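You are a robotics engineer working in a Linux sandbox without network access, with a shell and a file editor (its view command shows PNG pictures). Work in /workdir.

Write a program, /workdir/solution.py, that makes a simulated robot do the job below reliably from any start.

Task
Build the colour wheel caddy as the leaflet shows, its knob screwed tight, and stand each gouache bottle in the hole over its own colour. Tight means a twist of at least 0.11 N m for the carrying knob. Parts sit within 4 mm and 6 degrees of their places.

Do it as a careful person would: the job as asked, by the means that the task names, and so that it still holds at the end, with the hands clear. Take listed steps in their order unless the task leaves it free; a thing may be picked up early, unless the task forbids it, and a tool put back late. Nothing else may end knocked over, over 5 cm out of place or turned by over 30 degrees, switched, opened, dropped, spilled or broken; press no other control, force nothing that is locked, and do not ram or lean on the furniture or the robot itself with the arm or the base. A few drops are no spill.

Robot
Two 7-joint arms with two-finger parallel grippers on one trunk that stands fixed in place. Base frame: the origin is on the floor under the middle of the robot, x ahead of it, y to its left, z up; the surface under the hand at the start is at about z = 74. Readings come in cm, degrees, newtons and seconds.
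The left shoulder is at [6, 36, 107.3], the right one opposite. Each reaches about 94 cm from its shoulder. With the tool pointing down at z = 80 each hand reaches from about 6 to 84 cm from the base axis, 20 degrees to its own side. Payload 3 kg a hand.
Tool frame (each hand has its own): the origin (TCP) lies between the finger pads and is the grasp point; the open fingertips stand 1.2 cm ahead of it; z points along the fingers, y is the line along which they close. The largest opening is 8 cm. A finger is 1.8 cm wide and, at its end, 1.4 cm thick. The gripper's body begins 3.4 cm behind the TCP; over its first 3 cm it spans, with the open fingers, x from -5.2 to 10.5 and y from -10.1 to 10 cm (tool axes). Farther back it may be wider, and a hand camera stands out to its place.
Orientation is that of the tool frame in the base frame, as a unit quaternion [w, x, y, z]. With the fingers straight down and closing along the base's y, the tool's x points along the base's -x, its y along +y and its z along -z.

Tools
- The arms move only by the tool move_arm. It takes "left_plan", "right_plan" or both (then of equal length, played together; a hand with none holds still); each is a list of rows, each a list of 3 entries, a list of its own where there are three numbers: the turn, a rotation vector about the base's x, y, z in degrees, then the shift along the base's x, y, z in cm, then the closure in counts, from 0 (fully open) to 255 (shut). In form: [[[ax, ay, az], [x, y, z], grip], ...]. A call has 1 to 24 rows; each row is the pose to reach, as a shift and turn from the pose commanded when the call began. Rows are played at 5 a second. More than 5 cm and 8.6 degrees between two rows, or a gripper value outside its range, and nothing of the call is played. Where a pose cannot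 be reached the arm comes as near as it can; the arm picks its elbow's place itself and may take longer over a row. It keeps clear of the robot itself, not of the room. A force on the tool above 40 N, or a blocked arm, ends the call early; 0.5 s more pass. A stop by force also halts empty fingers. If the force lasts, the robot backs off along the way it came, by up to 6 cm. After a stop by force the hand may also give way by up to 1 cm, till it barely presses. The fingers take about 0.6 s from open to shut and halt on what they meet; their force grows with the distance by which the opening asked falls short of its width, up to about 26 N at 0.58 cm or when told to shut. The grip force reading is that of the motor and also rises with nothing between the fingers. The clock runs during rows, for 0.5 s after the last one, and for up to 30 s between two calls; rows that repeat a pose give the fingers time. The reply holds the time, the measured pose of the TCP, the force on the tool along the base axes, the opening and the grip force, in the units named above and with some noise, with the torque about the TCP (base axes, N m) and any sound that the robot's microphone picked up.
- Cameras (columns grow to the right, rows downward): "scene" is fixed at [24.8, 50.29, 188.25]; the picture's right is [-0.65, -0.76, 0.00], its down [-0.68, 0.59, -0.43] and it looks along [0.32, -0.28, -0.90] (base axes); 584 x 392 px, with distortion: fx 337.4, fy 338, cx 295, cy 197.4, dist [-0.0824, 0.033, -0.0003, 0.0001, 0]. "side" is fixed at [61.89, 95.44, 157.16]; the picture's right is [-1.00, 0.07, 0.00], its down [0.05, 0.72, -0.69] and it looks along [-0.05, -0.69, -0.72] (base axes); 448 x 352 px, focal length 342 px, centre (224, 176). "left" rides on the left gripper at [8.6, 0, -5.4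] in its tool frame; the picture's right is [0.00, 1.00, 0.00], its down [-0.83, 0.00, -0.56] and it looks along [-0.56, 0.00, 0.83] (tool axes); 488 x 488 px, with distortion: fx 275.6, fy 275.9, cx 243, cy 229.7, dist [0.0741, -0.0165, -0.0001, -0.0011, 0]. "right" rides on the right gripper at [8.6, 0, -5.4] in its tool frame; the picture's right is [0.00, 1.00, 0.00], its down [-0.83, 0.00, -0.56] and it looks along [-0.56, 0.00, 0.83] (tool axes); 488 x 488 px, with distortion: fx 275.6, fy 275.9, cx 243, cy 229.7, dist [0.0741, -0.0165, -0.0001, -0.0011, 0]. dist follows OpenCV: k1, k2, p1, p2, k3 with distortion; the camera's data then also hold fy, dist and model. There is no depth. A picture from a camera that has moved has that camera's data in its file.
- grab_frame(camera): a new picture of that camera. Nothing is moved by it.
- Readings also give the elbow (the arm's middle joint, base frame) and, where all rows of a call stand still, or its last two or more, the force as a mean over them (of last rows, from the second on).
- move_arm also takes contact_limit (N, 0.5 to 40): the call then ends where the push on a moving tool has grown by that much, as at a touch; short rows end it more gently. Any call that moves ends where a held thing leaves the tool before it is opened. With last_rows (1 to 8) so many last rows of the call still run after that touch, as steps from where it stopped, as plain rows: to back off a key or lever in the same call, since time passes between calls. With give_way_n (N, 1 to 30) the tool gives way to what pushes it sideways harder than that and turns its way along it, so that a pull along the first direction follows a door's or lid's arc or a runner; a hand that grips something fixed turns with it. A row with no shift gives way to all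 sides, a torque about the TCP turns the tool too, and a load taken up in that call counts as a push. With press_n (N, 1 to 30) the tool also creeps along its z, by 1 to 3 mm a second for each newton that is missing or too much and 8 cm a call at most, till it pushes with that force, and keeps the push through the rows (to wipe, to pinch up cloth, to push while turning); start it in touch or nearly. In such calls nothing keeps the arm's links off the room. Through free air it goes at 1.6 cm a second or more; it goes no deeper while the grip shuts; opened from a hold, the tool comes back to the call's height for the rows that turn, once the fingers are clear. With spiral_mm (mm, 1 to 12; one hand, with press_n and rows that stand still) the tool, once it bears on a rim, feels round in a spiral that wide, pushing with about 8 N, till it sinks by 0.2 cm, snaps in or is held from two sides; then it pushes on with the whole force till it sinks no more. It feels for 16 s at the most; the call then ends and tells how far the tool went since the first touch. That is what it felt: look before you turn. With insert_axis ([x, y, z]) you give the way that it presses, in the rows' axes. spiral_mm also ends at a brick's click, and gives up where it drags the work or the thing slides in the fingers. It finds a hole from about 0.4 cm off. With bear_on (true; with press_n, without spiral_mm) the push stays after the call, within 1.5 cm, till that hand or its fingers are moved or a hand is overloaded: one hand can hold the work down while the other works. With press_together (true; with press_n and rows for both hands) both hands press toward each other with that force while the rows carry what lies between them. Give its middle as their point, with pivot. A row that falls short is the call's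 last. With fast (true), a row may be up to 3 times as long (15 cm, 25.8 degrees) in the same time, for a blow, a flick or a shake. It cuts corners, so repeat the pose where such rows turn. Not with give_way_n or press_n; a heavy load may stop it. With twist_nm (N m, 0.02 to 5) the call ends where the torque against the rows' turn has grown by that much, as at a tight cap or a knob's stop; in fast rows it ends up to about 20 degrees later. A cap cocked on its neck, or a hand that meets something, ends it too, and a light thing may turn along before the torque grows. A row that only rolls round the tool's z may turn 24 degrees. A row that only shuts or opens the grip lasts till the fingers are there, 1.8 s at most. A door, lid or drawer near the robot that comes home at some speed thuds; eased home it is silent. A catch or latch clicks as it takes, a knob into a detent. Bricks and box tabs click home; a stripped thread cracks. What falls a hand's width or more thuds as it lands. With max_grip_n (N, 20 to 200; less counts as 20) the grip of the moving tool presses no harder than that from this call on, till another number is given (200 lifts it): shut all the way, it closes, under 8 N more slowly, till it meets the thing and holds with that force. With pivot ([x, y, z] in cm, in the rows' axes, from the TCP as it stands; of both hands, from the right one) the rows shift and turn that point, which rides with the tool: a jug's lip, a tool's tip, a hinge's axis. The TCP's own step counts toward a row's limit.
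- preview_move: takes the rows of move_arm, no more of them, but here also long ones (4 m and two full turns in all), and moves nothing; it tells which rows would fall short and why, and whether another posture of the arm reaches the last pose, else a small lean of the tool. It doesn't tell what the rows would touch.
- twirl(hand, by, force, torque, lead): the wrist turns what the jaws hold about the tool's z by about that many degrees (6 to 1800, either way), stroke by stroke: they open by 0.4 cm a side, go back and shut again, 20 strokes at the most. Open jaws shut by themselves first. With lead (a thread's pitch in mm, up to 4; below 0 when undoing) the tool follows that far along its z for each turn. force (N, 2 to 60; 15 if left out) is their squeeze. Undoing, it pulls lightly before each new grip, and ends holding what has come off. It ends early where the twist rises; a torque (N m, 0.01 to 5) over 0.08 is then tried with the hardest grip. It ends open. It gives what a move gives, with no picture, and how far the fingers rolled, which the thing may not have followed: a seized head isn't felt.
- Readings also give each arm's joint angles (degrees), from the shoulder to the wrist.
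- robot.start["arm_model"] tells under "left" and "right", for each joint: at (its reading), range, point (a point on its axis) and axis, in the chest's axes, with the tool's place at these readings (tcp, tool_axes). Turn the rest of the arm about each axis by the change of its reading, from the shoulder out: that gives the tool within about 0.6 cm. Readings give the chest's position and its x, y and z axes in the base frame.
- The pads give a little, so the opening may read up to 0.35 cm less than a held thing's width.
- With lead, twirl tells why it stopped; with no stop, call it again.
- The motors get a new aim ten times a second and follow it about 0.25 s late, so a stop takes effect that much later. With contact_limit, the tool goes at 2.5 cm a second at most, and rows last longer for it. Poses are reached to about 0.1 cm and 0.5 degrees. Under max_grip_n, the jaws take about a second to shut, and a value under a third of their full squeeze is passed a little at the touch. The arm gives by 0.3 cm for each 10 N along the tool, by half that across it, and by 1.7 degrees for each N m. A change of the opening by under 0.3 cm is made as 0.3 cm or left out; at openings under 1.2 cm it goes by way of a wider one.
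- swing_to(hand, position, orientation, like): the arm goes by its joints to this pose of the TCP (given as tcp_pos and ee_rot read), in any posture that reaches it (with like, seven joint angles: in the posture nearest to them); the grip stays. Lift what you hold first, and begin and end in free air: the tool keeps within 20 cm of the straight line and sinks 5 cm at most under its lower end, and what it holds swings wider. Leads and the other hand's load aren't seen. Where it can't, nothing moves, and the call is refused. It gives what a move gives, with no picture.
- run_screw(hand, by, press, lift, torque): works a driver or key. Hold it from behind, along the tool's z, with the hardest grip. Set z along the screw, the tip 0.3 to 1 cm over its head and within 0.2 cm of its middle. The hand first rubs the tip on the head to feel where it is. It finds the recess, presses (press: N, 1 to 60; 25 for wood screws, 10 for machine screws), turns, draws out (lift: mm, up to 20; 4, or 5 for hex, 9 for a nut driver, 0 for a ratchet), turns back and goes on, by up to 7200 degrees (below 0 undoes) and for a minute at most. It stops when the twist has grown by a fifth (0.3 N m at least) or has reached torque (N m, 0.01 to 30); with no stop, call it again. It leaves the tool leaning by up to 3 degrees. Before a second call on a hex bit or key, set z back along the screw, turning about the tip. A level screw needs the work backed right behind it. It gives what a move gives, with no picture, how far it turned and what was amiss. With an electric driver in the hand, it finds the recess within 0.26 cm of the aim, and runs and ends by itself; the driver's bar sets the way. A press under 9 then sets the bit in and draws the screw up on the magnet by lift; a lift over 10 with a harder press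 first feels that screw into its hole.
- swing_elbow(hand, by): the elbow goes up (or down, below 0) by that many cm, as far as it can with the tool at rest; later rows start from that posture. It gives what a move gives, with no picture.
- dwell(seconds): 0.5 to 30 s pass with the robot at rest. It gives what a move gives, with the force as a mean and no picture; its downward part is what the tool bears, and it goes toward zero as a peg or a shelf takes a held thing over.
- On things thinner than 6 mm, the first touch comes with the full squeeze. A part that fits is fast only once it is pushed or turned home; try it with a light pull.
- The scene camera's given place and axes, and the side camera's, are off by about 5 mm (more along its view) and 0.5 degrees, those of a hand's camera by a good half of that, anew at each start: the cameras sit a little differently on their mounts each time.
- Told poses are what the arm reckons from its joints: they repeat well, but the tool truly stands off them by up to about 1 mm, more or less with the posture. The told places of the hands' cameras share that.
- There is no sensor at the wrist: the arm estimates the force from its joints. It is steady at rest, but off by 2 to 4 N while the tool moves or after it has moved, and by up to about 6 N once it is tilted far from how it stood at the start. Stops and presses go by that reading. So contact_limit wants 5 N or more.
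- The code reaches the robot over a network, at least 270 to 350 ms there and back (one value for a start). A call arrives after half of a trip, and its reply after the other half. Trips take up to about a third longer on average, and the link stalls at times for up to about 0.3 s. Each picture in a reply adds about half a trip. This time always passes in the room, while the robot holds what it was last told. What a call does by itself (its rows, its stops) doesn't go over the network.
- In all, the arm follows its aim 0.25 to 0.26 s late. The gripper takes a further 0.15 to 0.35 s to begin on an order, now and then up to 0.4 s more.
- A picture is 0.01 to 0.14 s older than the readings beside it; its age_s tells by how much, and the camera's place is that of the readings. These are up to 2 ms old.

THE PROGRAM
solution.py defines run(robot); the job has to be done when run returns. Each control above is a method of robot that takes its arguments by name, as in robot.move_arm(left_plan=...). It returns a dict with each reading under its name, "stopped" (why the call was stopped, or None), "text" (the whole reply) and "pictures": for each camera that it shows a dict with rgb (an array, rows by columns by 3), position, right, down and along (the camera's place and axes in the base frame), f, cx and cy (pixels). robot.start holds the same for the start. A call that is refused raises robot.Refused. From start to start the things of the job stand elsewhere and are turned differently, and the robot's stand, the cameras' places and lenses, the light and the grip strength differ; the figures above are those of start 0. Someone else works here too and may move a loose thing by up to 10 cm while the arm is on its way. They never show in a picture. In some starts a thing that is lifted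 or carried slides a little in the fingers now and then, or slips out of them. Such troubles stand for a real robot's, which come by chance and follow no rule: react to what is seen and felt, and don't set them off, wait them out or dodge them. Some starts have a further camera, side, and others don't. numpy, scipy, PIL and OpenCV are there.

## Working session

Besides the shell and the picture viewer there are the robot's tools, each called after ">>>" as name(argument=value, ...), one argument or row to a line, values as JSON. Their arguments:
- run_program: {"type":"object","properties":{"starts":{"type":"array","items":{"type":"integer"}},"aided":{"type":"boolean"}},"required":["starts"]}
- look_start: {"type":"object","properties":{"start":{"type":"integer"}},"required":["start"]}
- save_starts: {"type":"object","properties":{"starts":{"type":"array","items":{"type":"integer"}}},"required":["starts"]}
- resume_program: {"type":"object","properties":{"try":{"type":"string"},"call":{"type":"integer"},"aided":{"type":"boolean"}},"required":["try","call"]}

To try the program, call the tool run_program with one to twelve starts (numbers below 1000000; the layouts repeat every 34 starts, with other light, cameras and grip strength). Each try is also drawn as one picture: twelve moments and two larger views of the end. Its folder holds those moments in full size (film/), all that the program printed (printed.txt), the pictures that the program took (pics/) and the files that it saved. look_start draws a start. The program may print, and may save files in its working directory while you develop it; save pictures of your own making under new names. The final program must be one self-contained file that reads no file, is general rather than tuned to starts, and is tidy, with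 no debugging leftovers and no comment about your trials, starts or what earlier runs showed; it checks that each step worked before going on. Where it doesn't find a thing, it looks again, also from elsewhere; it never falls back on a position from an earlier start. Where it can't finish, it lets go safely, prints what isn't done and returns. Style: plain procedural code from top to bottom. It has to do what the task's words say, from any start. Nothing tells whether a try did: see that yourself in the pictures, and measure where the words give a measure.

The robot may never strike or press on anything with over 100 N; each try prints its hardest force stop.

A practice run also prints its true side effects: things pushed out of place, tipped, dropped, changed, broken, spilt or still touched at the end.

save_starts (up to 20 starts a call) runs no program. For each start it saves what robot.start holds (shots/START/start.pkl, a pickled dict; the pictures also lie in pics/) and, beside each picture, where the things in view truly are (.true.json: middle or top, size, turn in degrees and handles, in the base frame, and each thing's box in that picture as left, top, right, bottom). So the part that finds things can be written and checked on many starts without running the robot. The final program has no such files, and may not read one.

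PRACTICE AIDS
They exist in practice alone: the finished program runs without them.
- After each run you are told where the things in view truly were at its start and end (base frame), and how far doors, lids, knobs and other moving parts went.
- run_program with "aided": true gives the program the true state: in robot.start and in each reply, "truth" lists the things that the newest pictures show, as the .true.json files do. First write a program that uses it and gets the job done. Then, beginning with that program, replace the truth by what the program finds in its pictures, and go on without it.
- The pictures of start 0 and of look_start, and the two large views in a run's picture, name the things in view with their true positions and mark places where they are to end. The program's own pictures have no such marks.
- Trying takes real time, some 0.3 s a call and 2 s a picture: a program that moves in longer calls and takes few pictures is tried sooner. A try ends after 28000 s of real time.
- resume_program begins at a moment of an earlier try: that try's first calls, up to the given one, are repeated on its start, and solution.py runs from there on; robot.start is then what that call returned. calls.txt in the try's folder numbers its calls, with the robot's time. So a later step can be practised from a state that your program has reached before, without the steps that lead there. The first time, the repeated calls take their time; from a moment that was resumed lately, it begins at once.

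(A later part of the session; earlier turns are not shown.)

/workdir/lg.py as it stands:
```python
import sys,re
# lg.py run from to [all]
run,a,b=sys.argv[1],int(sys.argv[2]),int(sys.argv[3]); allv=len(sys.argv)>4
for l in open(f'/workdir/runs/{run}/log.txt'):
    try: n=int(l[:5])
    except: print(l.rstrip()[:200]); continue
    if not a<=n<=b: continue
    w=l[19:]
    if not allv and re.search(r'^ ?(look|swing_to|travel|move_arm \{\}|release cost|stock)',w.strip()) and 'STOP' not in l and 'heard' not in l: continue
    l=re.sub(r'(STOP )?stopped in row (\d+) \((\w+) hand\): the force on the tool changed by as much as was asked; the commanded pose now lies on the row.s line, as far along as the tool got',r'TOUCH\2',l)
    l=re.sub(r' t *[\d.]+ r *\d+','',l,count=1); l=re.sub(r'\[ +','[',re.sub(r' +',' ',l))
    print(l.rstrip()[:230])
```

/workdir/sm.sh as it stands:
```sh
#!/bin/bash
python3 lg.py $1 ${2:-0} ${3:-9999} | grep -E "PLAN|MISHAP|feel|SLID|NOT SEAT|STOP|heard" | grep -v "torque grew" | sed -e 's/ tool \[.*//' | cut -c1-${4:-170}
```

>>> run_program(
  starts=[19,20,26,28,33,1,2,3,4,8,9,10],
  aided=true,
)

```text
start 19: the program crashed; ended at 307 s after 188 calls; force stops 0; side effects: none; picture: runs/025_start19/film.png
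truly, at the start (base frame, cm): colour wheel base middle [65.8, 22.5, 78.6], turned 92.0 degrees; spacer pillar middle [44.4, 45.1, 76.0], turned 55.0 degrees; spacer pillar middle [51.4, 33.8, 76.6], turned -26.0 degrees; spacer pillar middle [49.5, 42.6, 76.6], turned 119.0 degrees; spacer pillar middle [60.9, 1.0, 76.6], turned -24.0 degrees; guide plate middle [68.2, 51.5, 74.9], turned 20.0 degrees; red gouache bottle middle [92.5, -19.6, 74.8], turned 93.0 degrees; orange gouache bottle middle [80.8, 15.2, 78.8], turned -43.0 degrees; yellow gouache bottle middle [91.7, -10.9, 74.8], turned 92.0 degrees; green gouache bottle middle [79.8, -31.8, 75.3], turned -85.0 degrees; teal gouache bottle middle [69.0, -7.4, 78.8], turned 113.0 degrees; blue gouache bottle middle [79.5, 2.7, 78.8], turned 5.0 degrees; purple gouache bottle middle [78.6, -6.9, 78.8], turned -89.0 degrees; pink gouache bottle middle [65.3, -20.6, 78.8], turned -23.0 degrees; carrying knob middle [44.0, -7.5, 74.8], turned -16.0 degrees; caddy project board middle [67.5, 14.9, 74.1], turned -87.0 degrees
truly, at the end (base frame, cm): colour wheel base middle [65.8, 22.5, 78.6], turned 92.0 degrees; spacer pillar middle [68.1, 24.9, 78.0], turned 7.0 degrees; spacer pillar middle [68.3, 20.2, 78.0], turned -50.0 degrees; spacer pillar middle [63.5, 20.0, 78.0], turned 26.0 degrees; spacer pillar middle [60.9, 1.0, 76.6], turned -24.0 degrees; guide plate middle [68.2, 51.5, 74.9], turned 20.0 degrees; red gouache bottle middle [92.5, -19.6, 74.8], turned 93.0 degrees; orange gouache bottle middle [80.8, 15.2, 78.8], turned -43.0 degrees; yellow gouache bottle middle [91.7, -10.9, 74.8], turned 92.0 degrees; green gouache bottle middle [79.8, -31.8, 75.3], turned -85.0 degrees; teal gouache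 bottle middle [69.0, -7.4, 78.8], turned 113.0 degrees; blue gouache bottle middle [79.5, 2.7, 78.8], turned 5.0 degrees; purple gouache bottle middle [78.6, -6.9, 78.8], turned -89.0 degrees; pink gouache bottle middle [65.3, -20.6, 78.8], turned -23.0 degrees; carrying knob middle [44.0, -7.5, 74.8], turned -16.0 degrees; caddy project board middle [67.5, 14.9, 74.1], turned -87.0 degrees
Traceback (most recent call last):
  File "solution.py", line 1983, in run
    build()
    ~~~~~^^
  File "solution.py", line 1936, in build
    recover()
    ~~~~~~~^^
  File "solution.py", line 1923, in recover
    take_stock(views, dropped=True)
    ~~~~~~~~~~^^^^^^^^^^^^^^^^^^^^^
  File "solution.py", line 1148, in take_stock
    note("stock", thing["kind"], thing.get("paint"), "%.0f" % thing.get("hue", 0), middle(thing), "tilt %.0f score %.2f" % (tilt(thing), thing["score"]), truth_error(thing))  #D
                                                     ~~~~~~~^~~~~~~~~~~~~~~~~~~~~
TypeError: must be real number, not NoneType

start 20: the program ran to its end; ended at 1187 s after 661 calls; force stops 0; side effects: none; picture: runs/025_start20/film.png
truly, at the start (base frame, cm): colour wheel base middle [70.3, 18.3, 78.8], turned -84.0 degrees; spacer pillar middle [55.2, 55.5, 76.4], turned -106.0 degrees; spacer pillar middle [51.4, 45.6, 76.4], turned 69.0 degrees; spacer pillar middle [56.1, 37.4, 77.0], turned 96.0 degrees; spacer pillar middle [55.1, 5.0, 74.5], turned -79.0 degrees; guide plate middle [74.6, 54.6, 75.4], turned 42.0 degrees; red gouache bottle middle [79.3, -5.2, 79.0], turned -27.0 degrees; orange gouache bottle middle [84.9, 24.3, 79.0], turned 18.0 degrees; yellow gouache bottle middle [71.3, -13.5, 79.0], turned -111.0 degrees; green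 gouache bottle middle [89.8, -18.7, 78.5], turned -43.0 degrees; teal gouache bottle middle [69.5, 0.5, 79.0], turned -84.0 degrees; blue gouache bottle middle [81.0, 0.9, 79.0], turned -153.0 degrees; purple gouache bottle middle [80.4, -20.1, 78.5], turned -50.0 degrees; pink gouache bottle middle [88.7, -5.5, 79.0], turned -150.0 degrees; carrying knob middle [68.3, -6.0, 75.9], turned 164.0 degrees; caddy project board middle [72.2, 18.5, 74.7], turned -84.0 degrees
truly, at the end (base frame, cm): colour wheel base middle [70.5, 18.3, 78.8], turned -82.0 degrees; spacer pillar middle [73.0, 16.4, 78.3], turned -158.0 degrees; spacer pillar middle [68.6, 15.8, 78.3], turned -39.0 degrees; spacer pillar middle [68.0, 20.2, 78.3], turned -116.0 degrees; spacer pillar middle [72.4, 20.9, 78.3], turned -42.0 degrees; guide plate middle [70.5, 18.4, 81.1], turned 8.0 degrees; red gouache bottle middle [79.2, -5.1, 79.0], turned -47.0 degrees; orange gouache bottle middle [85.0, 24.3, 79.0], turned 18.0 degrees; yellow gouache bottle middle [69.7, 24.6, 80.2], turned -105.0 degrees; green gouache bottle middle [89.8, -18.7, 78.5], turned -43.0 degrees; teal gouache bottle middle [46.0, 9.9, 78.5], turned -89.0 degrees; blue gouache bottle middle [81.0, 0.9, 79.0], turned -153.0 degrees; purple gouache bottle middle [80.4, -20.1, 78.5], turned -50.0 degrees; pink gouache bottle middle [88.8, -5.5, 79.0], turned -150.0 degrees; carrying knob middle [70.5, 18.3, 85.2], turned -24.0 degrees
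Not done: green, orange, red, pink, purple, blue, teal
built 7 calls 656 real 1585

start 26: the program ran to its end; ended at 1697 s after 939 calls; force stops 0; side effects: none; picture: runs/025_start26/film.png
truly, at the start (base frame, cm): colour wheel base middle [65.1, 16.3, 79.7], turned 90.0 degrees; spacer pillar middle [53.3, 45.2, 77.8], turned 85.0 degrees; spacer pillar middle [56.6, 40.9, 77.8], turned -89.0 degrees; spacer pillar middle [48.8, 38.1, 77.3], turned 92.0 degrees; spacer pillar middle [42.1, 12.1, 77.3], turned 14.0 degrees; guide plate middle [73.4, 43.3, 76.2], turned -141.0 degrees; red gouache bottle middle [92.3, -22.6, 76.1], turned 91.0 degrees; orange gouache bottle middle [79.7, 27.3, 79.9], turned 177.0 degrees; yellow gouache bottle middle [65.6, -22.0, 79.9], turned 26.0 degrees; green gouache bottle middle [90.4, -8.4, 76.1], turned -89.0 degrees; teal gouache bottle middle [68.5, -9.7, 79.9], turned -160.0 degrees; blue gouache bottle middle [80.6, 9.5, 79.9], turned 62.0 degrees; purple gouache bottle middle [73.7, -9.2, 79.9], turned 65.0 degrees; pink gouache bottle middle [75.6, -22.8, 79.9], turned 33.0 degrees; carrying knob middle [53.0, -11.0, 76.5], turned -121.0 degrees; caddy project board middle [69.0, 14.0, 75.5], turned -89.0 degrees
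truly, at the end (base frame, cm): colour wheel base middle [65.2, 16.3, 79.7], turned 90.0 degrees; spacer pillar middle [63.0, 18.6, 79.1], turned 80.0 degrees; spacer pillar middle [63.0, 14.1, 79.1], turned 171.0 degrees; spacer pillar middle [67.5, 14.1, 79.1], turned 147.0 degrees; spacer pillar middle [67.5, 18.6, 79.1], turned 54.0 degrees; guide plate middle [65.3, 16.3, 82.0], turned -180.0 degrees; red gouache bottle middle [58.9, 16.3, 81.1], turned 61.0 degrees; orange gouache bottle middle [60.8, 11.8, 81.1], turned 162.0 degrees; yellow gouache bottle middle [65.3, 10.0, 81.1], turned -167.0 degrees; green gouache bottle middle [69.7, 11.8, 81.1], turned 130.0 degrees; teal gouache bottle middle [71.6, 16.3, 81.1], turned -102.0 degrees; blue gouache bottle middle [69.8, 20.8, 81.1], turned -103.0 degrees; purple gouache bottle middle [65.2, 22.7, 81.1], turned 28.0 degrees; pink gouache bottle middle [60.8, 20.8, 81.1], turned 153.0 degrees; carrying knob middle [65.2, 16.3, 86.1], turned -76.0 degrees
The caddy is built and filled.
built 14 calls 939 real 2052

start 28: the program ran to its end; ended at 1660 s after 905 calls; force stops 1, the hardest at 40 N; side effects: none; picture: runs/025_start28/film.png
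truly, at the start (base frame, cm): colour wheel base middle [65.4, -4.9, 79.1], turned -95.0 degrees; spacer pillar middle [49.7, 37.0, 76.6], turned -99.0 degrees; spacer pillar middle [61.5, 36.6, 76.6], turned -32.0 degrees; spacer pillar middle [48.2, 18.6, 76.6], turned -155.0 degrees; spacer pillar middle [44.9, -17.2, 76.6], turned -29.0 degrees; guide plate middle [76.6, 25.0, 75.5], turned -6.0 degrees; red gouache bottle middle [64.9, -37.4, 79.3], turned 26.0 degrees; orange gouache bottle middle [69.4, -24.2, 79.3], turned -165.0 degrees; yellow gouache bottle middle [72.5, -35.2, 79.3], turned 62.0 degrees; green gouache bottle middle [61.7, -50.3, 75.4], turned -5.0 degrees; teal gouache bottle middle [61.2, -18.5, 79.3], turned 30.0 degrees; blue gouache bottle middle [82.2, -10.1, 79.3], turned 148.0 degrees; purple gouache bottle middle [80.9, -34.4, 79.3], turned -128.0 degrees; pink gouache bottle middle [64.9, -50.6, 76.1], turned 178.0 degrees; carrying knob middle [50.9, -28.9, 76.0], turned -79.0 degrees; painted t-shirt middle [68.1, -59.2, 76.7], its own corners (two of the hem, then the upper outer ends) [[68.5, -51.2, 73.9], [68.5, -58.7, 73.9], [58.0, -63.2, 73.9], [76.4, -54.3, 73.9]], the middle of its top edge [65.3, -67.3, 74.3], 20% lying open
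truly, at the end (base frame, cm): colour wheel base middle [66.1, -4.9, 79.1], turned -94.0 degrees; spacer pillar middle [68.6, -2.7, 78.5], turned -53.0 degrees; spacer pillar middle [68.3, -7.4, 78.5], turned -102.0 degrees; spacer pillar middle [63.6, -7.1, 78.5], turned -169.0 degrees; spacer pillar middle [63.9, -2.4, 78.5], turned 47.0 degrees; guide plate middle [66.1, -4.9, 81.5], turned -4.0 degrees; red gouache bottle middle [72.7, -5.4, 80.6], turned 157.0 degrees; orange gouache bottle middle [71.2, -0.5, 80.6], turned -126.0 degrees; yellow gouache bottle middle [66.6, 1.8, 80.6], turned 147.0 degrees; green gouache bottle middle [61.7, 0.1, 80.6], turned -125.0 degrees; teal gouache bottle middle [59.5, -4.4, 80.6], turned 55.0 degrees; blue gouache bottle middle [61.0, -9.3, 80.6], turned 159.0 degrees; purple gouache bottle middle [65.6, -11.6, 80.6], turned -88.0 degrees; pink gouache bottle middle [70.5, -10.0, 80.6], turned 111.0 degrees; carrying knob middle [66.1, -4.9, 85.8], turned -40.0 degrees
The caddy is built and filled.
built 14 calls 905 real 2147

start 33: the program ran to its end; ended at 592 s after 344 calls; force stops 0; side effects: none; picture: runs/025_start33/film.png
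truly, at the start (base frame, cm): colour wheel base middle [79.6, 9.8, 79.6], turned 94.0 degrees; spacer pillar middle [57.0, 43.9, 77.2], turned 35.0 degrees; spacer pillar middle [56.1, 29.7, 77.2], turned 0.0 degrees; spacer pillar middle [57.2, 24.2, 77.2], turned -115.0 degrees; spacer pillar middle [49.9, -5.1, 77.2], turned 165.0 degrees; guide plate middle [77.9, 39.9, 76.1], turned 36.0 degrees; red gouache bottle middle [92.8, -27.6, 76.0], turned -94.0 degrees; orange gouache bottle middle [77.4, -10.4, 79.8], turned -175.0 degrees; yellow gouache bottle middle [68.6, -27.1, 79.8], turned -137.0 degrees; green gouache bottle middle [79.8, -22.5, 79.8], turned 15.0 degrees; teal gouache bottle middle [73.4, -20.8, 79.8], turned -50.0 degrees; blue gouache bottle middle [71.5, -12.7, 79.8], turned 22.0 degrees; purple gouache bottle middle [86.2, -20.2, 79.8], turned -40.0 degrees; pink gouache bottle middle [76.7, -33.2, 79.8], turned 123.0 degrees; carrying knob middle [62.1, -17.3, 76.6], turned 44.0 degrees; caddy project board middle [73.0, 3.3, 75.4], turned -92.0 degrees
truly, at the end (base frame, cm): colour wheel base middle [79.6, 9.8, 79.6], turned 94.0 degrees; spacer pillar middle [81.7, 12.2, 79.0], turned -42.0 degrees; spacer pillar middle [77.2, 11.9, 79.0], turned 9.0 degrees; spacer pillar middle [42.1, 0.0, 77.2], turned -135.0 degrees; spacer pillar middle [77.5, 7.4, 79.0], turned 89.0 degrees; guide plate middle [77.9, 39.9, 76.1], turned 36.0 degrees; red gouache bottle middle [92.8, -27.6, 76.0], turned -94.0 degrees; orange gouache bottle middle [77.4, -10.4, 79.8], turned -175.0 degrees; yellow gouache bottle middle [68.6, -27.1, 79.8], turned -137.0 degrees; green gouache bottle middle [79.8, -22.5, 79.8], turned 15.0 degrees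; teal gouache bottle middle [73.4, -20.8, 79.8], turned -50.0 degrees; blue gouache bottle middle [71.5, -12.7, 79.8], turned 22.0 degrees; purple gouache bottle middle [86.2, -20.2, 79.8], turned -40.0 degrees; pink gouache bottle middle [76.7, -33.2, 79.8], turned 123.0 degrees; carrying knob middle [62.5, -17.6, 76.6], turned -14.0 degrees
Not done: pillar 2, plate, knob, green, yellow, orange, red, pink, purple, blue, teal, the knob's tightening
built 3 calls 344 real 781

start 1: the program ran to its end; ended at 1496 s after 826 calls; force stops 0; side effects: none; picture: runs/025_start1/film.png
truly, at the start (base frame, cm): colour wheel base middle [72.5, 5.0, 79.3], turned 90.0 degrees; spacer pillar middle [67.5, 38.0, 77.3], turned -137.0 degrees; spacer pillar middle [52.1, 31.2, 76.7], turned -10.0 degrees; spacer pillar middle [55.7, 28.0, 76.7], turned -76.0 degrees; spacer pillar middle [53.2, -2.9, 76.7], turned -78.0 degrees; guide plate middle [82.5, 28.6, 75.6], turned 162.0 degrees; red gouache bottle middle [86.8, -35.3, 79.5], turned -137.0 degrees; orange gouache bottle middle [86.8, -1.9, 79.5], turned 78.0 degrees; yellow gouache bottle middle [68.8, -36.9, 79.5], turned 35.0 degrees; green gouache bottle middle [75.8, -29.8, 79.5], turned 58.0 degrees; teal gouache bottle middle [67.5, -28.4, 79.5], turned -121.0 degrees; blue gouache bottle middle [72.8, -13.3, 79.5], turned 80.0 degrees; purple gouache bottle middle [83.8, -23.1, 79.5], turned -110.0 degrees; pink gouache bottle middle [73.0, -22.7, 79.5], turned 104.0 degrees; carrying knob middle [49.6, -22.5, 75.5], turned 121.0 degrees; caddy project board middle [74.0, 1.2, 74.8], turned -96.0 degrees
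truly, at the end (base frame, cm): colour wheel base middle [72.5, 4.7, 79.3], turned 89.0 degrees; spacer pillar middle [75.0, 7.0, 78.7], turned -73.0 degrees; spacer pillar middle [70.2, 7.1, 78.7], turned 161.0 degrees; spacer pillar middle [70.1, 2.3, 78.7], turned -178.0 degrees; spacer pillar middle [74.8, 2.3, 78.7], turned -19.0 degrees; guide plate middle [72.5, 4.7, 81.8], turned 89.0 degrees; red gouache bottle middle [65.8, 4.8, 80.8], turned -108.0 degrees; orange gouache bottle middle [67.6, 0.0, 80.8], turned 81.0 degrees; yellow gouache bottle middle [72.4, -2.0, 80.8], turned 67.0 degrees; green gouache bottle middle [77.3, -0.1, 80.8], turned 116.0 degrees; teal gouache bottle middle [79.3, 4.6, 80.8], turned -48.0 degrees; blue gouache bottle middle [77.4, 9.4, 80.8], turned 33.0 degrees; purple gouache bottle middle [72.7, 11.5, 80.8], turned -151.0 degrees; pink gouache bottle middle [67.8, 9.5, 80.8], turned 131.0 degrees; carrying knob middle [72.5, 4.7, 86.1], turned -156.0 degrees
The caddy is built and filled.
built 14 calls 826 real 1884

start 2: the program ran to its end; ended at 1485 s after 816 calls; force stops 0; side effects: none; picture: runs/025_start2/film.png
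truly, at the start (base frame, cm): colour wheel base middle [64.7, 4.7, 79.1], turned 89.0 degrees; spacer pillar middle [49.1, 42.1, 77.2], turned -1.0 degrees; spacer pillar middle [46.7, 29.3, 76.7], turned 66.0 degrees; spacer pillar middle [47.1, 35.5, 76.7], turned -150.0 degrees; spacer pillar middle [46.7, 0.6, 76.7], turned -66.0 degrees; guide plate middle [68.3, 45.0, 75.7], turned -108.0 degrees; red gouache bottle middle [64.3, -12.8, 79.3], turned -65.0 degrees; orange gouache bottle middle [79.8, 1.9, 79.3], turned -33.0 degrees; yellow gouache bottle middle [89.1, -25.0, 75.6], turned -86.0 degrees; green gouache bottle middle [81.2, -12.0, 79.3], turned -81.0 degrees; teal gouache bottle middle [70.7, -28.6, 78.7], turned 22.0 degrees; blue gouache bottle middle [80.0, 9.5, 79.3], turned 170.0 degrees; purple gouache bottle middle [76.4, -14.7, 79.3], turned 167.0 degrees; pink gouache bottle middle [83.4, -28.1, 78.7], turned -87.0 degrees; carrying knob middle [57.0, -34.7, 75.6], turned -161.0 degrees; caddy project board middle [65.6, 11.7, 74.9], turned -86.0 degrees
truly, at the end (base frame, cm): colour wheel base middle [64.8, 4.9, 79.1], turned 90.0 degrees; spacer pillar middle [67.1, 7.1, 78.5], turned 14.0 degrees; spacer pillar middle [67.1, 2.7, 78.5], turned 36.0 degrees; spacer pillar middle [62.6, 7.1, 78.5], turned 14.0 degrees; spacer pillar middle [62.6, 2.6, 78.5], turned -101.0 degrees; guide plate middle [64.9, 4.9, 81.4], turned -179.0 degrees; red gouache bottle middle [58.5, 4.9, 80.5], turned -53.0 degrees; orange gouache bottle middle [60.4, 0.4, 80.5], turned 11.0 degrees; yellow gouache bottle middle [64.8, -1.5, 80.5], turned -121.0 degrees; green gouache bottle middle [69.3, 0.5, 80.5], turned -50.0 degrees; teal gouache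 bottle middle [71.1, 4.9, 80.5], turned 22.0 degrees; blue gouache bottle middle [69.3, 9.3, 80.5], turned 98.0 degrees; purple gouache bottle middle [64.8, 11.2, 80.5], turned 152.0 degrees; pink gouache bottle middle [60.4, 9.3, 80.5], turned -56.0 degrees; carrying knob middle [64.8, 4.9, 85.4], turned 21.0 degrees
The caddy is built and filled.
built 14 calls 816 real 1831

start 3: the program ran to its end; ended at 1145 s after 634 calls; force stops 0; side effects: none; picture: runs/025_start3/film.png
truly, at the start (base frame, cm): colour wheel base middle [69.0, 5.4, 80.0], turned -91.0 degrees; spacer pillar middle [57.9, 46.4, 77.3], turned 157.0 degrees; spacer pillar middle [54.9, 35.8, 77.9], turned 1.0 degrees; spacer pillar middle [62.9, 45.3, 77.9], turned -111.0 degrees; spacer pillar middle [49.4, 9.9, 77.3], turned -25.0 degrees; guide plate middle [75.0, 27.6, 76.2], turned 100.0 degrees; red gouache bottle middle [72.7, -32.9, 80.1], turned -31.0 degrees; orange gouache bottle middle [84.2, 3.9, 80.1], turned 119.0 degrees; yellow gouache bottle middle [73.6, -27.3, 80.1], turned -165.0 degrees; green gouache bottle middle [66.2, -33.2, 80.1], turned -105.0 degrees; teal gouache bottle middle [65.7, -27.3, 80.1], turned 116.0 degrees; blue gouache bottle middle [85.9, -7.6, 80.1], turned -162.0 degrees; purple gouache bottle middle [79.8, -27.8, 80.1], turned -167.0 degrees; pink gouache bottle middle [82.5, -34.3, 80.1], turned -63.0 degrees; carrying knob middle [53.0, -16.0, 76.6], turned 122.0 degrees; caddy project board middle [71.0, 5.4, 75.4], turned -91.0 degrees
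truly, at the end (base frame, cm): colour wheel base middle [69.1, 5.5, 80.0], turned -90.0 degrees; spacer pillar middle [66.7, 3.1, 79.3], turned 177.0 degrees; spacer pillar middle [66.7, 7.9, 79.3], turned 136.0 degrees; spacer pillar middle [71.5, 7.9, 79.3], turned -86.0 degrees; spacer pillar middle [71.4, 3.1, 79.3], turned -80.0 degrees; guide plate middle [69.1, 5.5, 82.4], turned 89.0 degrees; red gouache bottle middle [75.9, 5.4, 81.4], turned -22.0 degrees; orange gouache bottle middle [74.0, 10.3, 81.4], turned 29.0 degrees; yellow gouache bottle middle [69.1, 12.3, 81.4], turned -75.0 degrees; green gouache bottle middle [64.3, 10.4, 81.4], turned 29.0 degrees; teal gouache bottle middle [62.2, 5.6, 81.4], turned 145.0 degrees; blue gouache bottle middle [64.2, 0.7, 81.4], turned -162.0 degrees; purple gouache bottle middle [69.0, -1.3, 81.4], turned -138.0 degrees; pink gouache bottle middle [73.9, 0.6, 81.4], turned 51.0 degrees; carrying knob middle [69.1, 5.5, 86.8], turned -178.0 degrees
The caddy is built and filled.
built 14 calls 634 real 1615

start 4: the program ran to its end; ended at 1621 s after 872 calls; force stops 0; side effects: none; picture: runs/025_start4/film.png
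truly, at the start (base frame, cm): colour wheel base middle [71.2, -0.2, 79.1], turned -96.0 degrees; spacer pillar middle [61.3, 34.4, 77.2], turned 52.0 degrees; spacer pillar middle [53.0, 20.2, 76.7], turned -49.0 degrees; spacer pillar middle [57.4, 19.3, 76.7], turned -127.0 degrees; spacer pillar middle [56.1, 6.0, 76.7], turned 89.0 degrees; guide plate middle [78.0, 25.9, 75.6], turned 71.0 degrees; red gouache bottle middle [75.9, -44.4, 76.0], turned 11.0 degrees; orange gouache bottle middle [82.8, -16.0, 79.3], turned 41.0 degrees; yellow gouache bottle middle [76.6, -27.0, 79.3], turned -179.0 degrees; green gouache bottle middle [67.1, -34.9, 79.3], turned -46.0 degrees; teal gouache bottle middle [66.6, -17.7, 79.3], turned -96.0 degrees; blue gouache bottle middle [75.4, -18.2, 79.3], turned -105.0 degrees; purple gouache bottle middle [93.1, -32.1, 75.5], turned -95.0 degrees; pink gouache bottle middle [71.7, -26.0, 79.3], turned -108.0 degrees; carrying knob middle [58.2, -25.1, 76.1], turned 111.0 degrees; caddy project board middle [73.0, -0.4, 74.9], turned -96.0 degrees
truly, at the end (base frame, cm): colour wheel base middle [69.3, 0.7, 79.1], turned -93.0 degrees; spacer pillar middle [71.3, -1.7, 78.5], turned 49.0 degrees; spacer pillar middle [67.2, 3.1, 78.5], turned -34.0 degrees; spacer pillar middle [71.6, 2.8, 78.5], turned 145.0 degrees; spacer pillar middle [66.9, -1.4, 78.5], turned 0.0 degrees; guide plate middle [69.3, 0.7, 81.4], turned -3.0 degrees; red gouache bottle middle [75.7, 0.3, 80.5], turned -25.0 degrees; orange gouache bottle middle [74.0, 5.0, 80.5], turned 157.0 degrees; yellow gouache bottle middle [69.6, 7.1, 80.5], turned 56.0 degrees; green gouache bottle middle [65.0, 5.5, 80.5], turned 114.0 degrees; teal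 gouache bottle middle [62.9, 1.0, 80.5], turned -84.0 degrees; blue gouache bottle middle [64.5, -3.6, 80.5], turned -103.0 degrees; purple gouache bottle middle [68.9, -5.7, 80.5], turned 32.0 degrees; pink gouache bottle middle [73.5, -4.1, 80.5], turned -51.0 degrees; carrying knob middle [69.3, 0.7, 85.5], turned -133.0 degrees
The caddy is built and filled.
built 14 calls 869 real 1995

start 8: the program ran to its end; ended at 1158 s after 601 calls; force stops 0; side effects: none; picture: runs/025_start8/film.png
truly, at the start (base frame, cm): colour wheel base middle [75.0, 2.0, 78.8], turned 84.0 degrees; spacer pillar middle [58.7, 48.2, 76.3], turned -147.0 degrees; spacer pillar middle [62.0, 27.7, 76.9], turned 108.0 degrees; spacer pillar middle [69.6, 38.1, 76.9], turned -34.0 degrees; spacer pillar middle [54.5, 13.1, 76.3], turned 88.0 degrees; guide plate middle [85.2, 33.5, 75.3], turned 177.0 degrees; red gouache bottle middle [80.9, -23.1, 79.0], turned -10.0 degrees; orange gouache bottle middle [91.1, 5.4, 79.0], turned -135.0 degrees; yellow gouache bottle middle [86.3, -29.5, 79.0], turned -49.0 degrees; green gouache bottle middle [92.0, -42.3, 75.2], turned 1.0 degrees; teal gouache bottle middle [80.6, -29.3, 79.0], turned -140.0 degrees; blue gouache bottle middle [74.4, -16.8, 79.0], turned -7.0 degrees; purple gouache bottle middle [68.9, -18.1, 79.0], turned 167.0 degrees; pink gouache bottle middle [69.3, -30.5, 79.0], turned -10.0 degrees; carrying knob middle [59.9, -17.7, 75.8], turned -30.0 degrees; caddy project board middle [75.3, 3.7, 74.5], turned -95.0 degrees
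truly, at the end (base frame, cm): colour wheel base middle [71.6, 5.2, 78.8], turned 78.0 degrees; spacer pillar middle [69.8, 7.9, 78.2], turned 176.0 degrees; spacer pillar middle [73.3, 2.5, 78.2], turned 137.0 degrees; spacer pillar middle [74.3, 6.9, 78.2], turned -129.0 degrees; spacer pillar middle [68.9, 3.5, 78.2], turned 51.0 degrees; guide plate middle [71.6, 5.2, 81.1], turned 78.0 degrees; red gouache bottle middle [65.3, 6.6, 80.2], turned 24.0 degrees; orange gouache bottle middle [91.2, 5.4, 79.0], turned -135.0 degrees; yellow gouache bottle middle [70.3, -1.1, 80.2], turned -102.0 degrees; green gouache bottle middle [94.4, -44.7, 75.2], turned 164.0 degrees; teal gouache bottle middle [80.6, -29.3, 79.0], turned -140.0 degrees; blue gouache bottle middle [74.4, -16.8, 79.0], turned -7.0 degrees; purple gouache bottle middle [69.0, -18.1, 79.0], turned 167.0 degrees; pink gouache bottle middle [69.3, -30.5, 79.0], turned -11.0 degrees; carrying knob middle [71.6, 5.2, 85.3], turned 63.0 degrees
Not done: green, orange, pink, purple, blue, teal
built 8 calls 601 real 1720

start 9: the program ran to its end; ended at 922 s after 478 calls; force stops 0; side effects: none; picture: runs/025_start9/film.png
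truly, at the start (base frame, cm): colour wheel base middle [68.5, 6.3, 79.8], turned -118.0 degrees; spacer pillar middle [58.2, 46.8, 77.3], turned -1.0 degrees; spacer pillar middle [68.7, 46.2, 75.3], turned 174.0 degrees; spacer pillar middle [65.3, 31.0, 77.9], turned -121.0 degrees; spacer pillar middle [48.0, -4.4, 77.3], turned 64.0 degrees; guide plate middle [76.3, 29.3, 76.2], turned -97.0 degrees; red gouache bottle middle [62.7, -30.9, 80.0], turned 104.0 degrees; orange gouache bottle middle [85.4, -3.9, 80.0], turned 29.0 degrees; yellow gouache bottle middle [69.7, -30.1, 80.0], turned -30.0 degrees; green gouache bottle middle [89.8, -32.7, 76.1], turned -96.0 degrees; teal gouache bottle middle [63.4, -13.2, 80.0], turned -97.0 degrees; blue gouache bottle middle [81.8, -18.9, 80.0], turned -24.0 degrees; purple gouache bottle middle [64.1, -22.9, 80.0], turned 78.0 degrees; pink gouache bottle middle [71.2, -20.3, 80.0], turned 36.0 degrees; carrying knob middle [57.6, -15.5, 76.7], turned -83.0 degrees; caddy project board middle [70.4, 4.4, 75.5], turned -97.0 degrees
truly, at the end (base frame, cm): colour wheel base middle [68.8, 6.0, 79.8], turned -117.0 degrees; spacer pillar middle [65.7, 5.0, 79.2], turned 148.0 degrees; spacer pillar middle [69.8, 2.9, 79.2], turned 159.0 degrees; spacer pillar middle [66.5, 33.6, 75.9], turned -2.0 degrees; spacer pillar middle [67.7, 9.2, 79.2], turned 101.0 degrees; guide plate middle [76.3, 29.2, 76.2], turned -97.0 degrees; red gouache bottle middle [62.8, -30.9, 80.0], turned 104.0 degrees; orange gouache bottle middle [85.5, -4.0, 80.0], turned 29.0 degrees; yellow gouache bottle middle [69.8, -30.2, 80.0], turned -30.0 degrees; green gouache bottle middle [89.8, -32.7, 76.1], turned -96.0 degrees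; teal gouache bottle middle [64.5, -14.2, 80.0], turned -101.0 degrees; blue gouache bottle middle [81.8, -18.9, 80.0], turned -24.0 degrees; purple gouache bottle middle [64.1, -22.9, 80.0], turned 78.0 degrees; pink gouache bottle middle [71.3, -20.4, 80.0], turned 36.0 degrees; carrying knob middle [58.1, -15.5, 76.7], turned -25.0 degrees
Not done: pillar 1, plate, knob, green, yellow, orange, red, pink, purple, blue, teal, the knob's tightening
built 3 calls 478 real 1319

start 10: the program ran to its end; ended at 594 s after 301 calls; force stops 0; side effects: none; picture: runs/025_start10/film.png
truly, at the start (base frame, cm): colour wheel base middle [76.6, 11.7, 78.4], turned -99.0 degrees; spacer pillar middle [53.3, 53.3, 75.9], turned 142.0 degrees; spacer pillar middle [47.4, 30.3, 75.9], turned 98.0 degrees; spacer pillar middle [39.9, 30.7, 75.9], turned 128.0 degrees; spacer pillar middle [62.6, 26.8, 76.5], turned 146.0 degrees; guide plate middle [72.3, 48.1, 74.9], turned 83.0 degrees; red gouache bottle middle [88.2, -35.4, 74.8], turned 12.0 degrees; orange gouache bottle middle [85.4, -6.9, 78.6], turned 74.0 degrees; yellow gouache bottle middle [83.6, -12.4, 78.6], turned -28.0 degrees; green gouache bottle middle [83.8, -21.2, 78.6], turned -41.0 degrees; teal gouache bottle middle [66.2, -7.8, 78.6], turned -91.0 degrees; blue gouache bottle middle [76.5, -3.5, 78.6], turned -150.0 degrees; purple gouache bottle middle [67.6, -26.2, 78.6], turned -64.0 degrees; pink gouache bottle middle [73.0, -14.9, 78.6], turned 9.0 degrees; carrying knob middle [48.3, -17.4, 74.8], turned 16.0 degrees; caddy project board middle [71.2, 10.2, 74.1], turned -91.0 degrees
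truly, at the end (base frame, cm): colour wheel base middle [76.6, 11.7, 78.4], turned -99.0 degrees; spacer pillar middle [74.7, 14.3, 77.8], turned -87.0 degrees; spacer pillar middle [47.0, -0.3, 75.9], turned 104.0 degrees; spacer pillar middle [74.0, 9.7, 77.8], turned 64.0 degrees; spacer pillar middle [79.2, 13.6, 77.8], turned 53.0 degrees; guide plate middle [72.3, 48.1, 74.9], turned 83.0 degrees; red gouache bottle middle [88.2, -35.4, 74.8], turned 12.0 degrees; orange gouache bottle middle [85.4, -6.9, 78.6], turned 74.0 degrees; yellow gouache bottle middle [83.6, -12.4, 78.6], turned -28.0 degrees; green gouache bottle middle [83.8, -21.2, 78.6], turned -41.0 degrees; teal gouache bottle middle [66.2, -7.8, 78.6], turned -91.0 degrees; blue gouache bottle middle [76.5, -3.5, 78.6], turned -150.0 degrees; purple gouache bottle middle [67.6, -26.2, 78.6], turned -64.0 degrees; pink gouache bottle middle [73.0, -14.9, 78.6], turned 9.0 degrees; carrying knob middle [48.3, -17.4, 74.8], turned 16.0 degrees
Not done: pillar 4, plate, knob, green, yellow, orange, red, pink, purple, blue, teal, the knob's tightening
built 3 calls 301 real 779
```

```bash
cd /workdir && for r in runs/025_*; do echo == $r; grep -E "MISHAP|NOT SEATED|passed its limit|SLID" $r/log.txt | cut -c1-150; done
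```

```text
== runs/025_start1
 220 t 372.5 r 544 MISHAP the caddy is not where it was at call 220
 223 t 377.0 r 554 hold plate SLID 0.72 [-0.   -0.    0.32] turn [0.13 0.05 3.8 ] score 0.86/0.92 gain 0.74/-0.82 w 0.00 TRUE[guide e[-0.08  0.09  0.3
 325 t 557.6 r 785 hold knob SLID 0.74 [0.   0.1  0.73] turn [ 0.05  0.1  -0.  ] score 0.65/0.49 gain 0.53/-0.43 w -0.03 TRUE[carrying e[ 0.02 -0.2   
 604 t1070.2 r1494 MISHAP the left hand was stopped in row 3 (left hand): the held thing left the tool; the commanded pose is now the measured one at 
 636 t1137.0 r1550 MISHAP the caddy is not where it was at call 636
 768 t1381.1 r1786 MISHAP the left hand was stopped in row 2 (left hand): the held thing left the tool; the commanded pose is now the measured one at 
 772 t1385.3 r1789 MISHAP the bottle has slipped out of the fingers at call 772
== runs/025_start10
 151 t 257.3 r 355 hold pillar SLID 2.40 [ 0.82 -0.02 -2.25] turn [-0.06  0.36 -0.02] score 0.59/0.54 gain 0.43/-0.07 w 0.00 TRUE[spacer e[ 0.05  0.02
 151 t 257.3 r 355 MISHAP no way to set the pillar down as it is held at call 151
 155 t 263.1 r 364 hold pillar SLID 2.92 [ 1.55 -0.03 -1.51] turn [ -0.07 -29.56  -0.05] score 0.80/0.59 gain 0.37/-0.36 w 0.00 TRUE[spacer e[0.01 0.0
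 155 t 263.1 r 364 MISHAP the pillar has shifted too far in the fingers at call 155
 258 t 469.2 r 646 MISHAP there is no way to bring the pillar to its place at call 258
 272 t 507.5 r 689 MISHAP there is no way to bring the pillar to its place at call 272
 286 t 545.6 r 728 MISHAP there is no way to bring the pillar to its place at call 286
 300 t 584.0 r 772 MISHAP there is no way to bring the pillar to its place at call 300
== runs/025_start19
 173 t 274.1 r 419 NOT SEATED pillar 1
 173 t 274.1 r 419 MISHAP the pillar does not sit in its place at call 173
== runs/025_start2
 598 t1062.2 r1453 MISHAP the right hand was stopped in row 2 (right hand): the held thing left the tool; the commanded pose is now the measured one a
== runs/025_start20
 487 t 844.9 r1268 MISHAP it found no way there; nothing moved at call 487
 528 t 926.7 r1351 MISHAP it found no way there; nothing moved at call 528
 569 t1007.9 r1424 MISHAP it found no way there; nothing moved at call 569
 610 t1090.0 r1502 MISHAP it found no way there; nothing moved at call 610
 651 t1170.4 r1573 MISHAP it found no way there; nothing moved at call 651
== runs/025_start26
 232 t 377.2 r 565 hold plate SLID 0.59 [ 0.01 -0.    0.51] turn [0.01 0.04 1.83] score 0.92/0.92 gain 0.81/-0.82 w -0.03 TRUE[guide e[ 0.02 -0.03  0.
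 255 t 425.6 r 625 MISHAP the knob is not where it was at call 255
 400 t 698.5 r1044 MISHAP the left hand was stopped in row 2 (left hand): the held thing left the tool; the commanded pose is now the measured one at 
 753 t1345.9 r1705 MISHAP the left hand was stopped in row 2 (left hand): the held thing left the tool; the commanded pose is now the measured one at 
 790 t1423.9 r1766 MISHAP the bottle has slipped out of the fingers at call 790
 916 t1646.2 r1998 hold bottle SLID 0.78 [-0.4  -0.    0.63] turn [-0.   -0.74 -0.  ] score 0.74/0.72 gain 0.22/-0.27 w 0.00 TRUE[teal e[-0.12 -0.01  
== runs/025_start28
 479 t 888.9 r1309 move_arm {'press_n': 7} r [58.86, -49.0, 77.48] F [0.9, 1.9, -0.6] w 1.77 STOP stopped in row 17 (right hand): the force on the too
 495 t 925.1 r1346 MISHAP the fingers met something by the bottle (stopped in row 14 (right hand): the force on the tool changed by as much as was ask
== runs/025_start3
== runs/025_start33
 327 t 545.9 r 732 MISHAP there is no way to bring the pillar to its place at call 327
 343 t 581.9 r 775 MISHAP there is no way to bring the pillar to its place at call 343
== runs/025_start4
 383 t 705.6 r1072 MISHAP it found no way there; nothing moved at call 383
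 422 t 782.1 r1141 MISHAP it found no way there; nothing moved at call 422
 461 t 862.1 r1222 MISHAP it found no way there; nothing moved at call 461
 629 t1186.0 r1561 hold bottle SLID 0.46 [-0.07  0.01 -0.18] turn [-0.04 -3.09 -0.17] score 0.62/0.48 gain 0.03/-0.00 w 0.00 TRUE[red e[ 0.22  0.02 -0
== runs/025_start8
 385 t 667.5 r1072 MISHAP the right hand was stopped in row 2 (right hand): the held thing left the tool; the commanded pose is now the measured one a
 461 t 823.1 r1374 hold bottle SLID 2.56 [-1.3   0.06 -0.06] turn [ 0.13 17.85 -0.24] score 0.81/0.56 gain 0.68/-0.35 w 0.00 TRUE[yellow e[-0.04  0.04
 571 t1064.9 r1646 MISHAP there is no way to bring the bottle to its place at call 571
 586 t1102.5 r1679 MISHAP there is no way to bring the bottle to its place at call 586
 600 t1144.2 r1714 MISHAP there is no way to bring the bottle to its place at call 600
== runs/025_start9
 103 t 192.0 r 247 hold pillar SLID 0.19 [-0.03 -0.04 -0.08] turn [ 0.04 -2.1   0.08] score 0.68/0.54 gain 0.21/-0.05 w 0.00 TRUE[spacer e[0.03 0.13 0
 232 t 424.3 r 793 MISHAP the pillar does not go in at call 232
 338 t 602.8 r1007 hold pillar SLID 0.18 [-0.01 -0.01  0.16] turn [ 0.24  0.76 -0.15] score 0.68/0.64 gain 0.37/-0.26 w 0.00 TRUE[spacer e[-0.09  0.07
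 365 t 642.6 r1056 MISHAP the left hand was stopped in row 2 (left hand): the held thing left the tool; the commanded pose is now the measured one at 
```

```bash
cd /workdir && echo 20; python3 lg.py 025_start20 476 488 all | cut -c1-230 | tail -9; echo 4; python3 lg.py 025_start4 378 384 all | cut -c1-230 | tail -5; echo 10; ./sm.sh 025_start10 130 260 150| grep -v feel; echo 33; ./sm.sh 025_start33 150 330 150 | grep PLAN
```

```text
20
 486 hold bottle 0.01 [0. -0. -0.] turn [0.08 -0.04 0.03] score 0.70/0.66 gain 0.04/0.03 w 0.00 TRUE[red e[0.01 0.02 -0.21] tilt 0.3/1]
 486 release cost 0.52
 486 travel left [76.8 19.22 93.04] level 13.5 detour 0 room 2.8 q [9. 46. 0. 65. 18. 79. 56.]
 487 move_arm {} l [79.48, -5.19, 95.68] F [-2.9, -0.1, 0.5] w 2.35
 487 MISHAP it found no way there; nothing moved at call 487
 487 CHECKPOINT ['yellow']
 487 release cost 0.49
 487 travel left [79.4 -5.2 87.63] level 13.5 detour 0 room 2.8 q [30. 53. -0. 60. -5. 47. -168.]
 488 swing_to {'hand': 'left'} l [79.35, -5.22, 95.68] F [-3.0, -0.1, -0.1] w 2.35
4
 383 MISHAP it found no way there; nothing moved at call 383
 383 CHECKPOINT ['knob']
 383 release cost 0.33
 383 travel right [76.66 -26.93 88.29] level 13.5 detour 0 room 2.8 q [4. 50. 0. 58. 11. 90. 32.]
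 384 swing_to {'hand': 'right'} r [76.71, -26.95, 96.14] F [0.9, 0.2, -1.8] w 2.38
10
 138 PLAN pillar None [47.5 30.33 75.87] tilt 0 left ((4.5, 20, 0, 1.8), (345)) cost 2.0 pillar 1 [79.22 13.6 75.17] 0.0
 151 hold pillar SLID 2.40 [0.82 -0.02 -2.25] turn [-0.06 0.36 -0.02] score 0.59/0.54 gain 0.43/-0.07 w 0.00 TRUE[spacer e[0.05 0.02 -0.01] tilt 0.0/1
 151 MISHAP no way to set the pillar down as it is held at call 151
 155 hold pillar SLID 2.92 [1.55 -0.03 -1.51] turn [-0.07 -29.56 -0.05] score 0.80/0.59 gain 0.37/-0.36 w 0.00 TRUE[spacer e[0.01 0.04 2.38] tilt 0.2/
 155 MISHAP the pillar has shifted too far in the fingers at call 155
 184 PLAN pillar None [62.65 26.85 76.52] tilt 0 left ((4.5, -20, 0, 1.8), (345)) cost 1.9 pillar 1 [79.22 13.62 75.17] 0.0
 258 PLAN draw aside pillar None [-4. 0. 0.] left inf ((2.8, 90, (1.7392251737669215), (-0.6167308744677383)), 0)
 258 MISHAP there is no way to bring the pillar to its place at call 258
33
 166 PLAN pillar None [57.16 24.12 77.12] tilt 0 left ((4.5, 0, 0, 1.8), (300)) cost 4.0 None [38. 6. 74.46] 0.0
 192 PLAN pillar None [37.97 5.93 77.04] tilt 0 left ((4.5, 0, 0, 1.8), (270)) cost 8.0 None [46. 0. 74.46] 0.0
 219 PLAN pillar None [46. -0.06 77.1 ] tilt 0 left ((4.5, 0, 0, 1.8), (270)) cost 12.0 None [42. 0. 74.46] 0.0
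 246 PLAN pillar None [42. -0.11 76.95] tilt 0 left ((4.5, 0, 0, 1.8), (270)) cost 16.0 None [38. 6. 74.46] 0.0
 273 PLAN pillar None [37.98 5.99 77.02] tilt 0 left ((4.5, 0, 0, 1.8), (270)) cost 20.0 None [46. 0. 74.46] 0.0
 300 PLAN pillar None [45.99 -0.14 77.01] tilt 0 left ((4.5, 0, 0, 1.8), (270)) cost 24.0 None [42. 0. 74.46] 0.0
```

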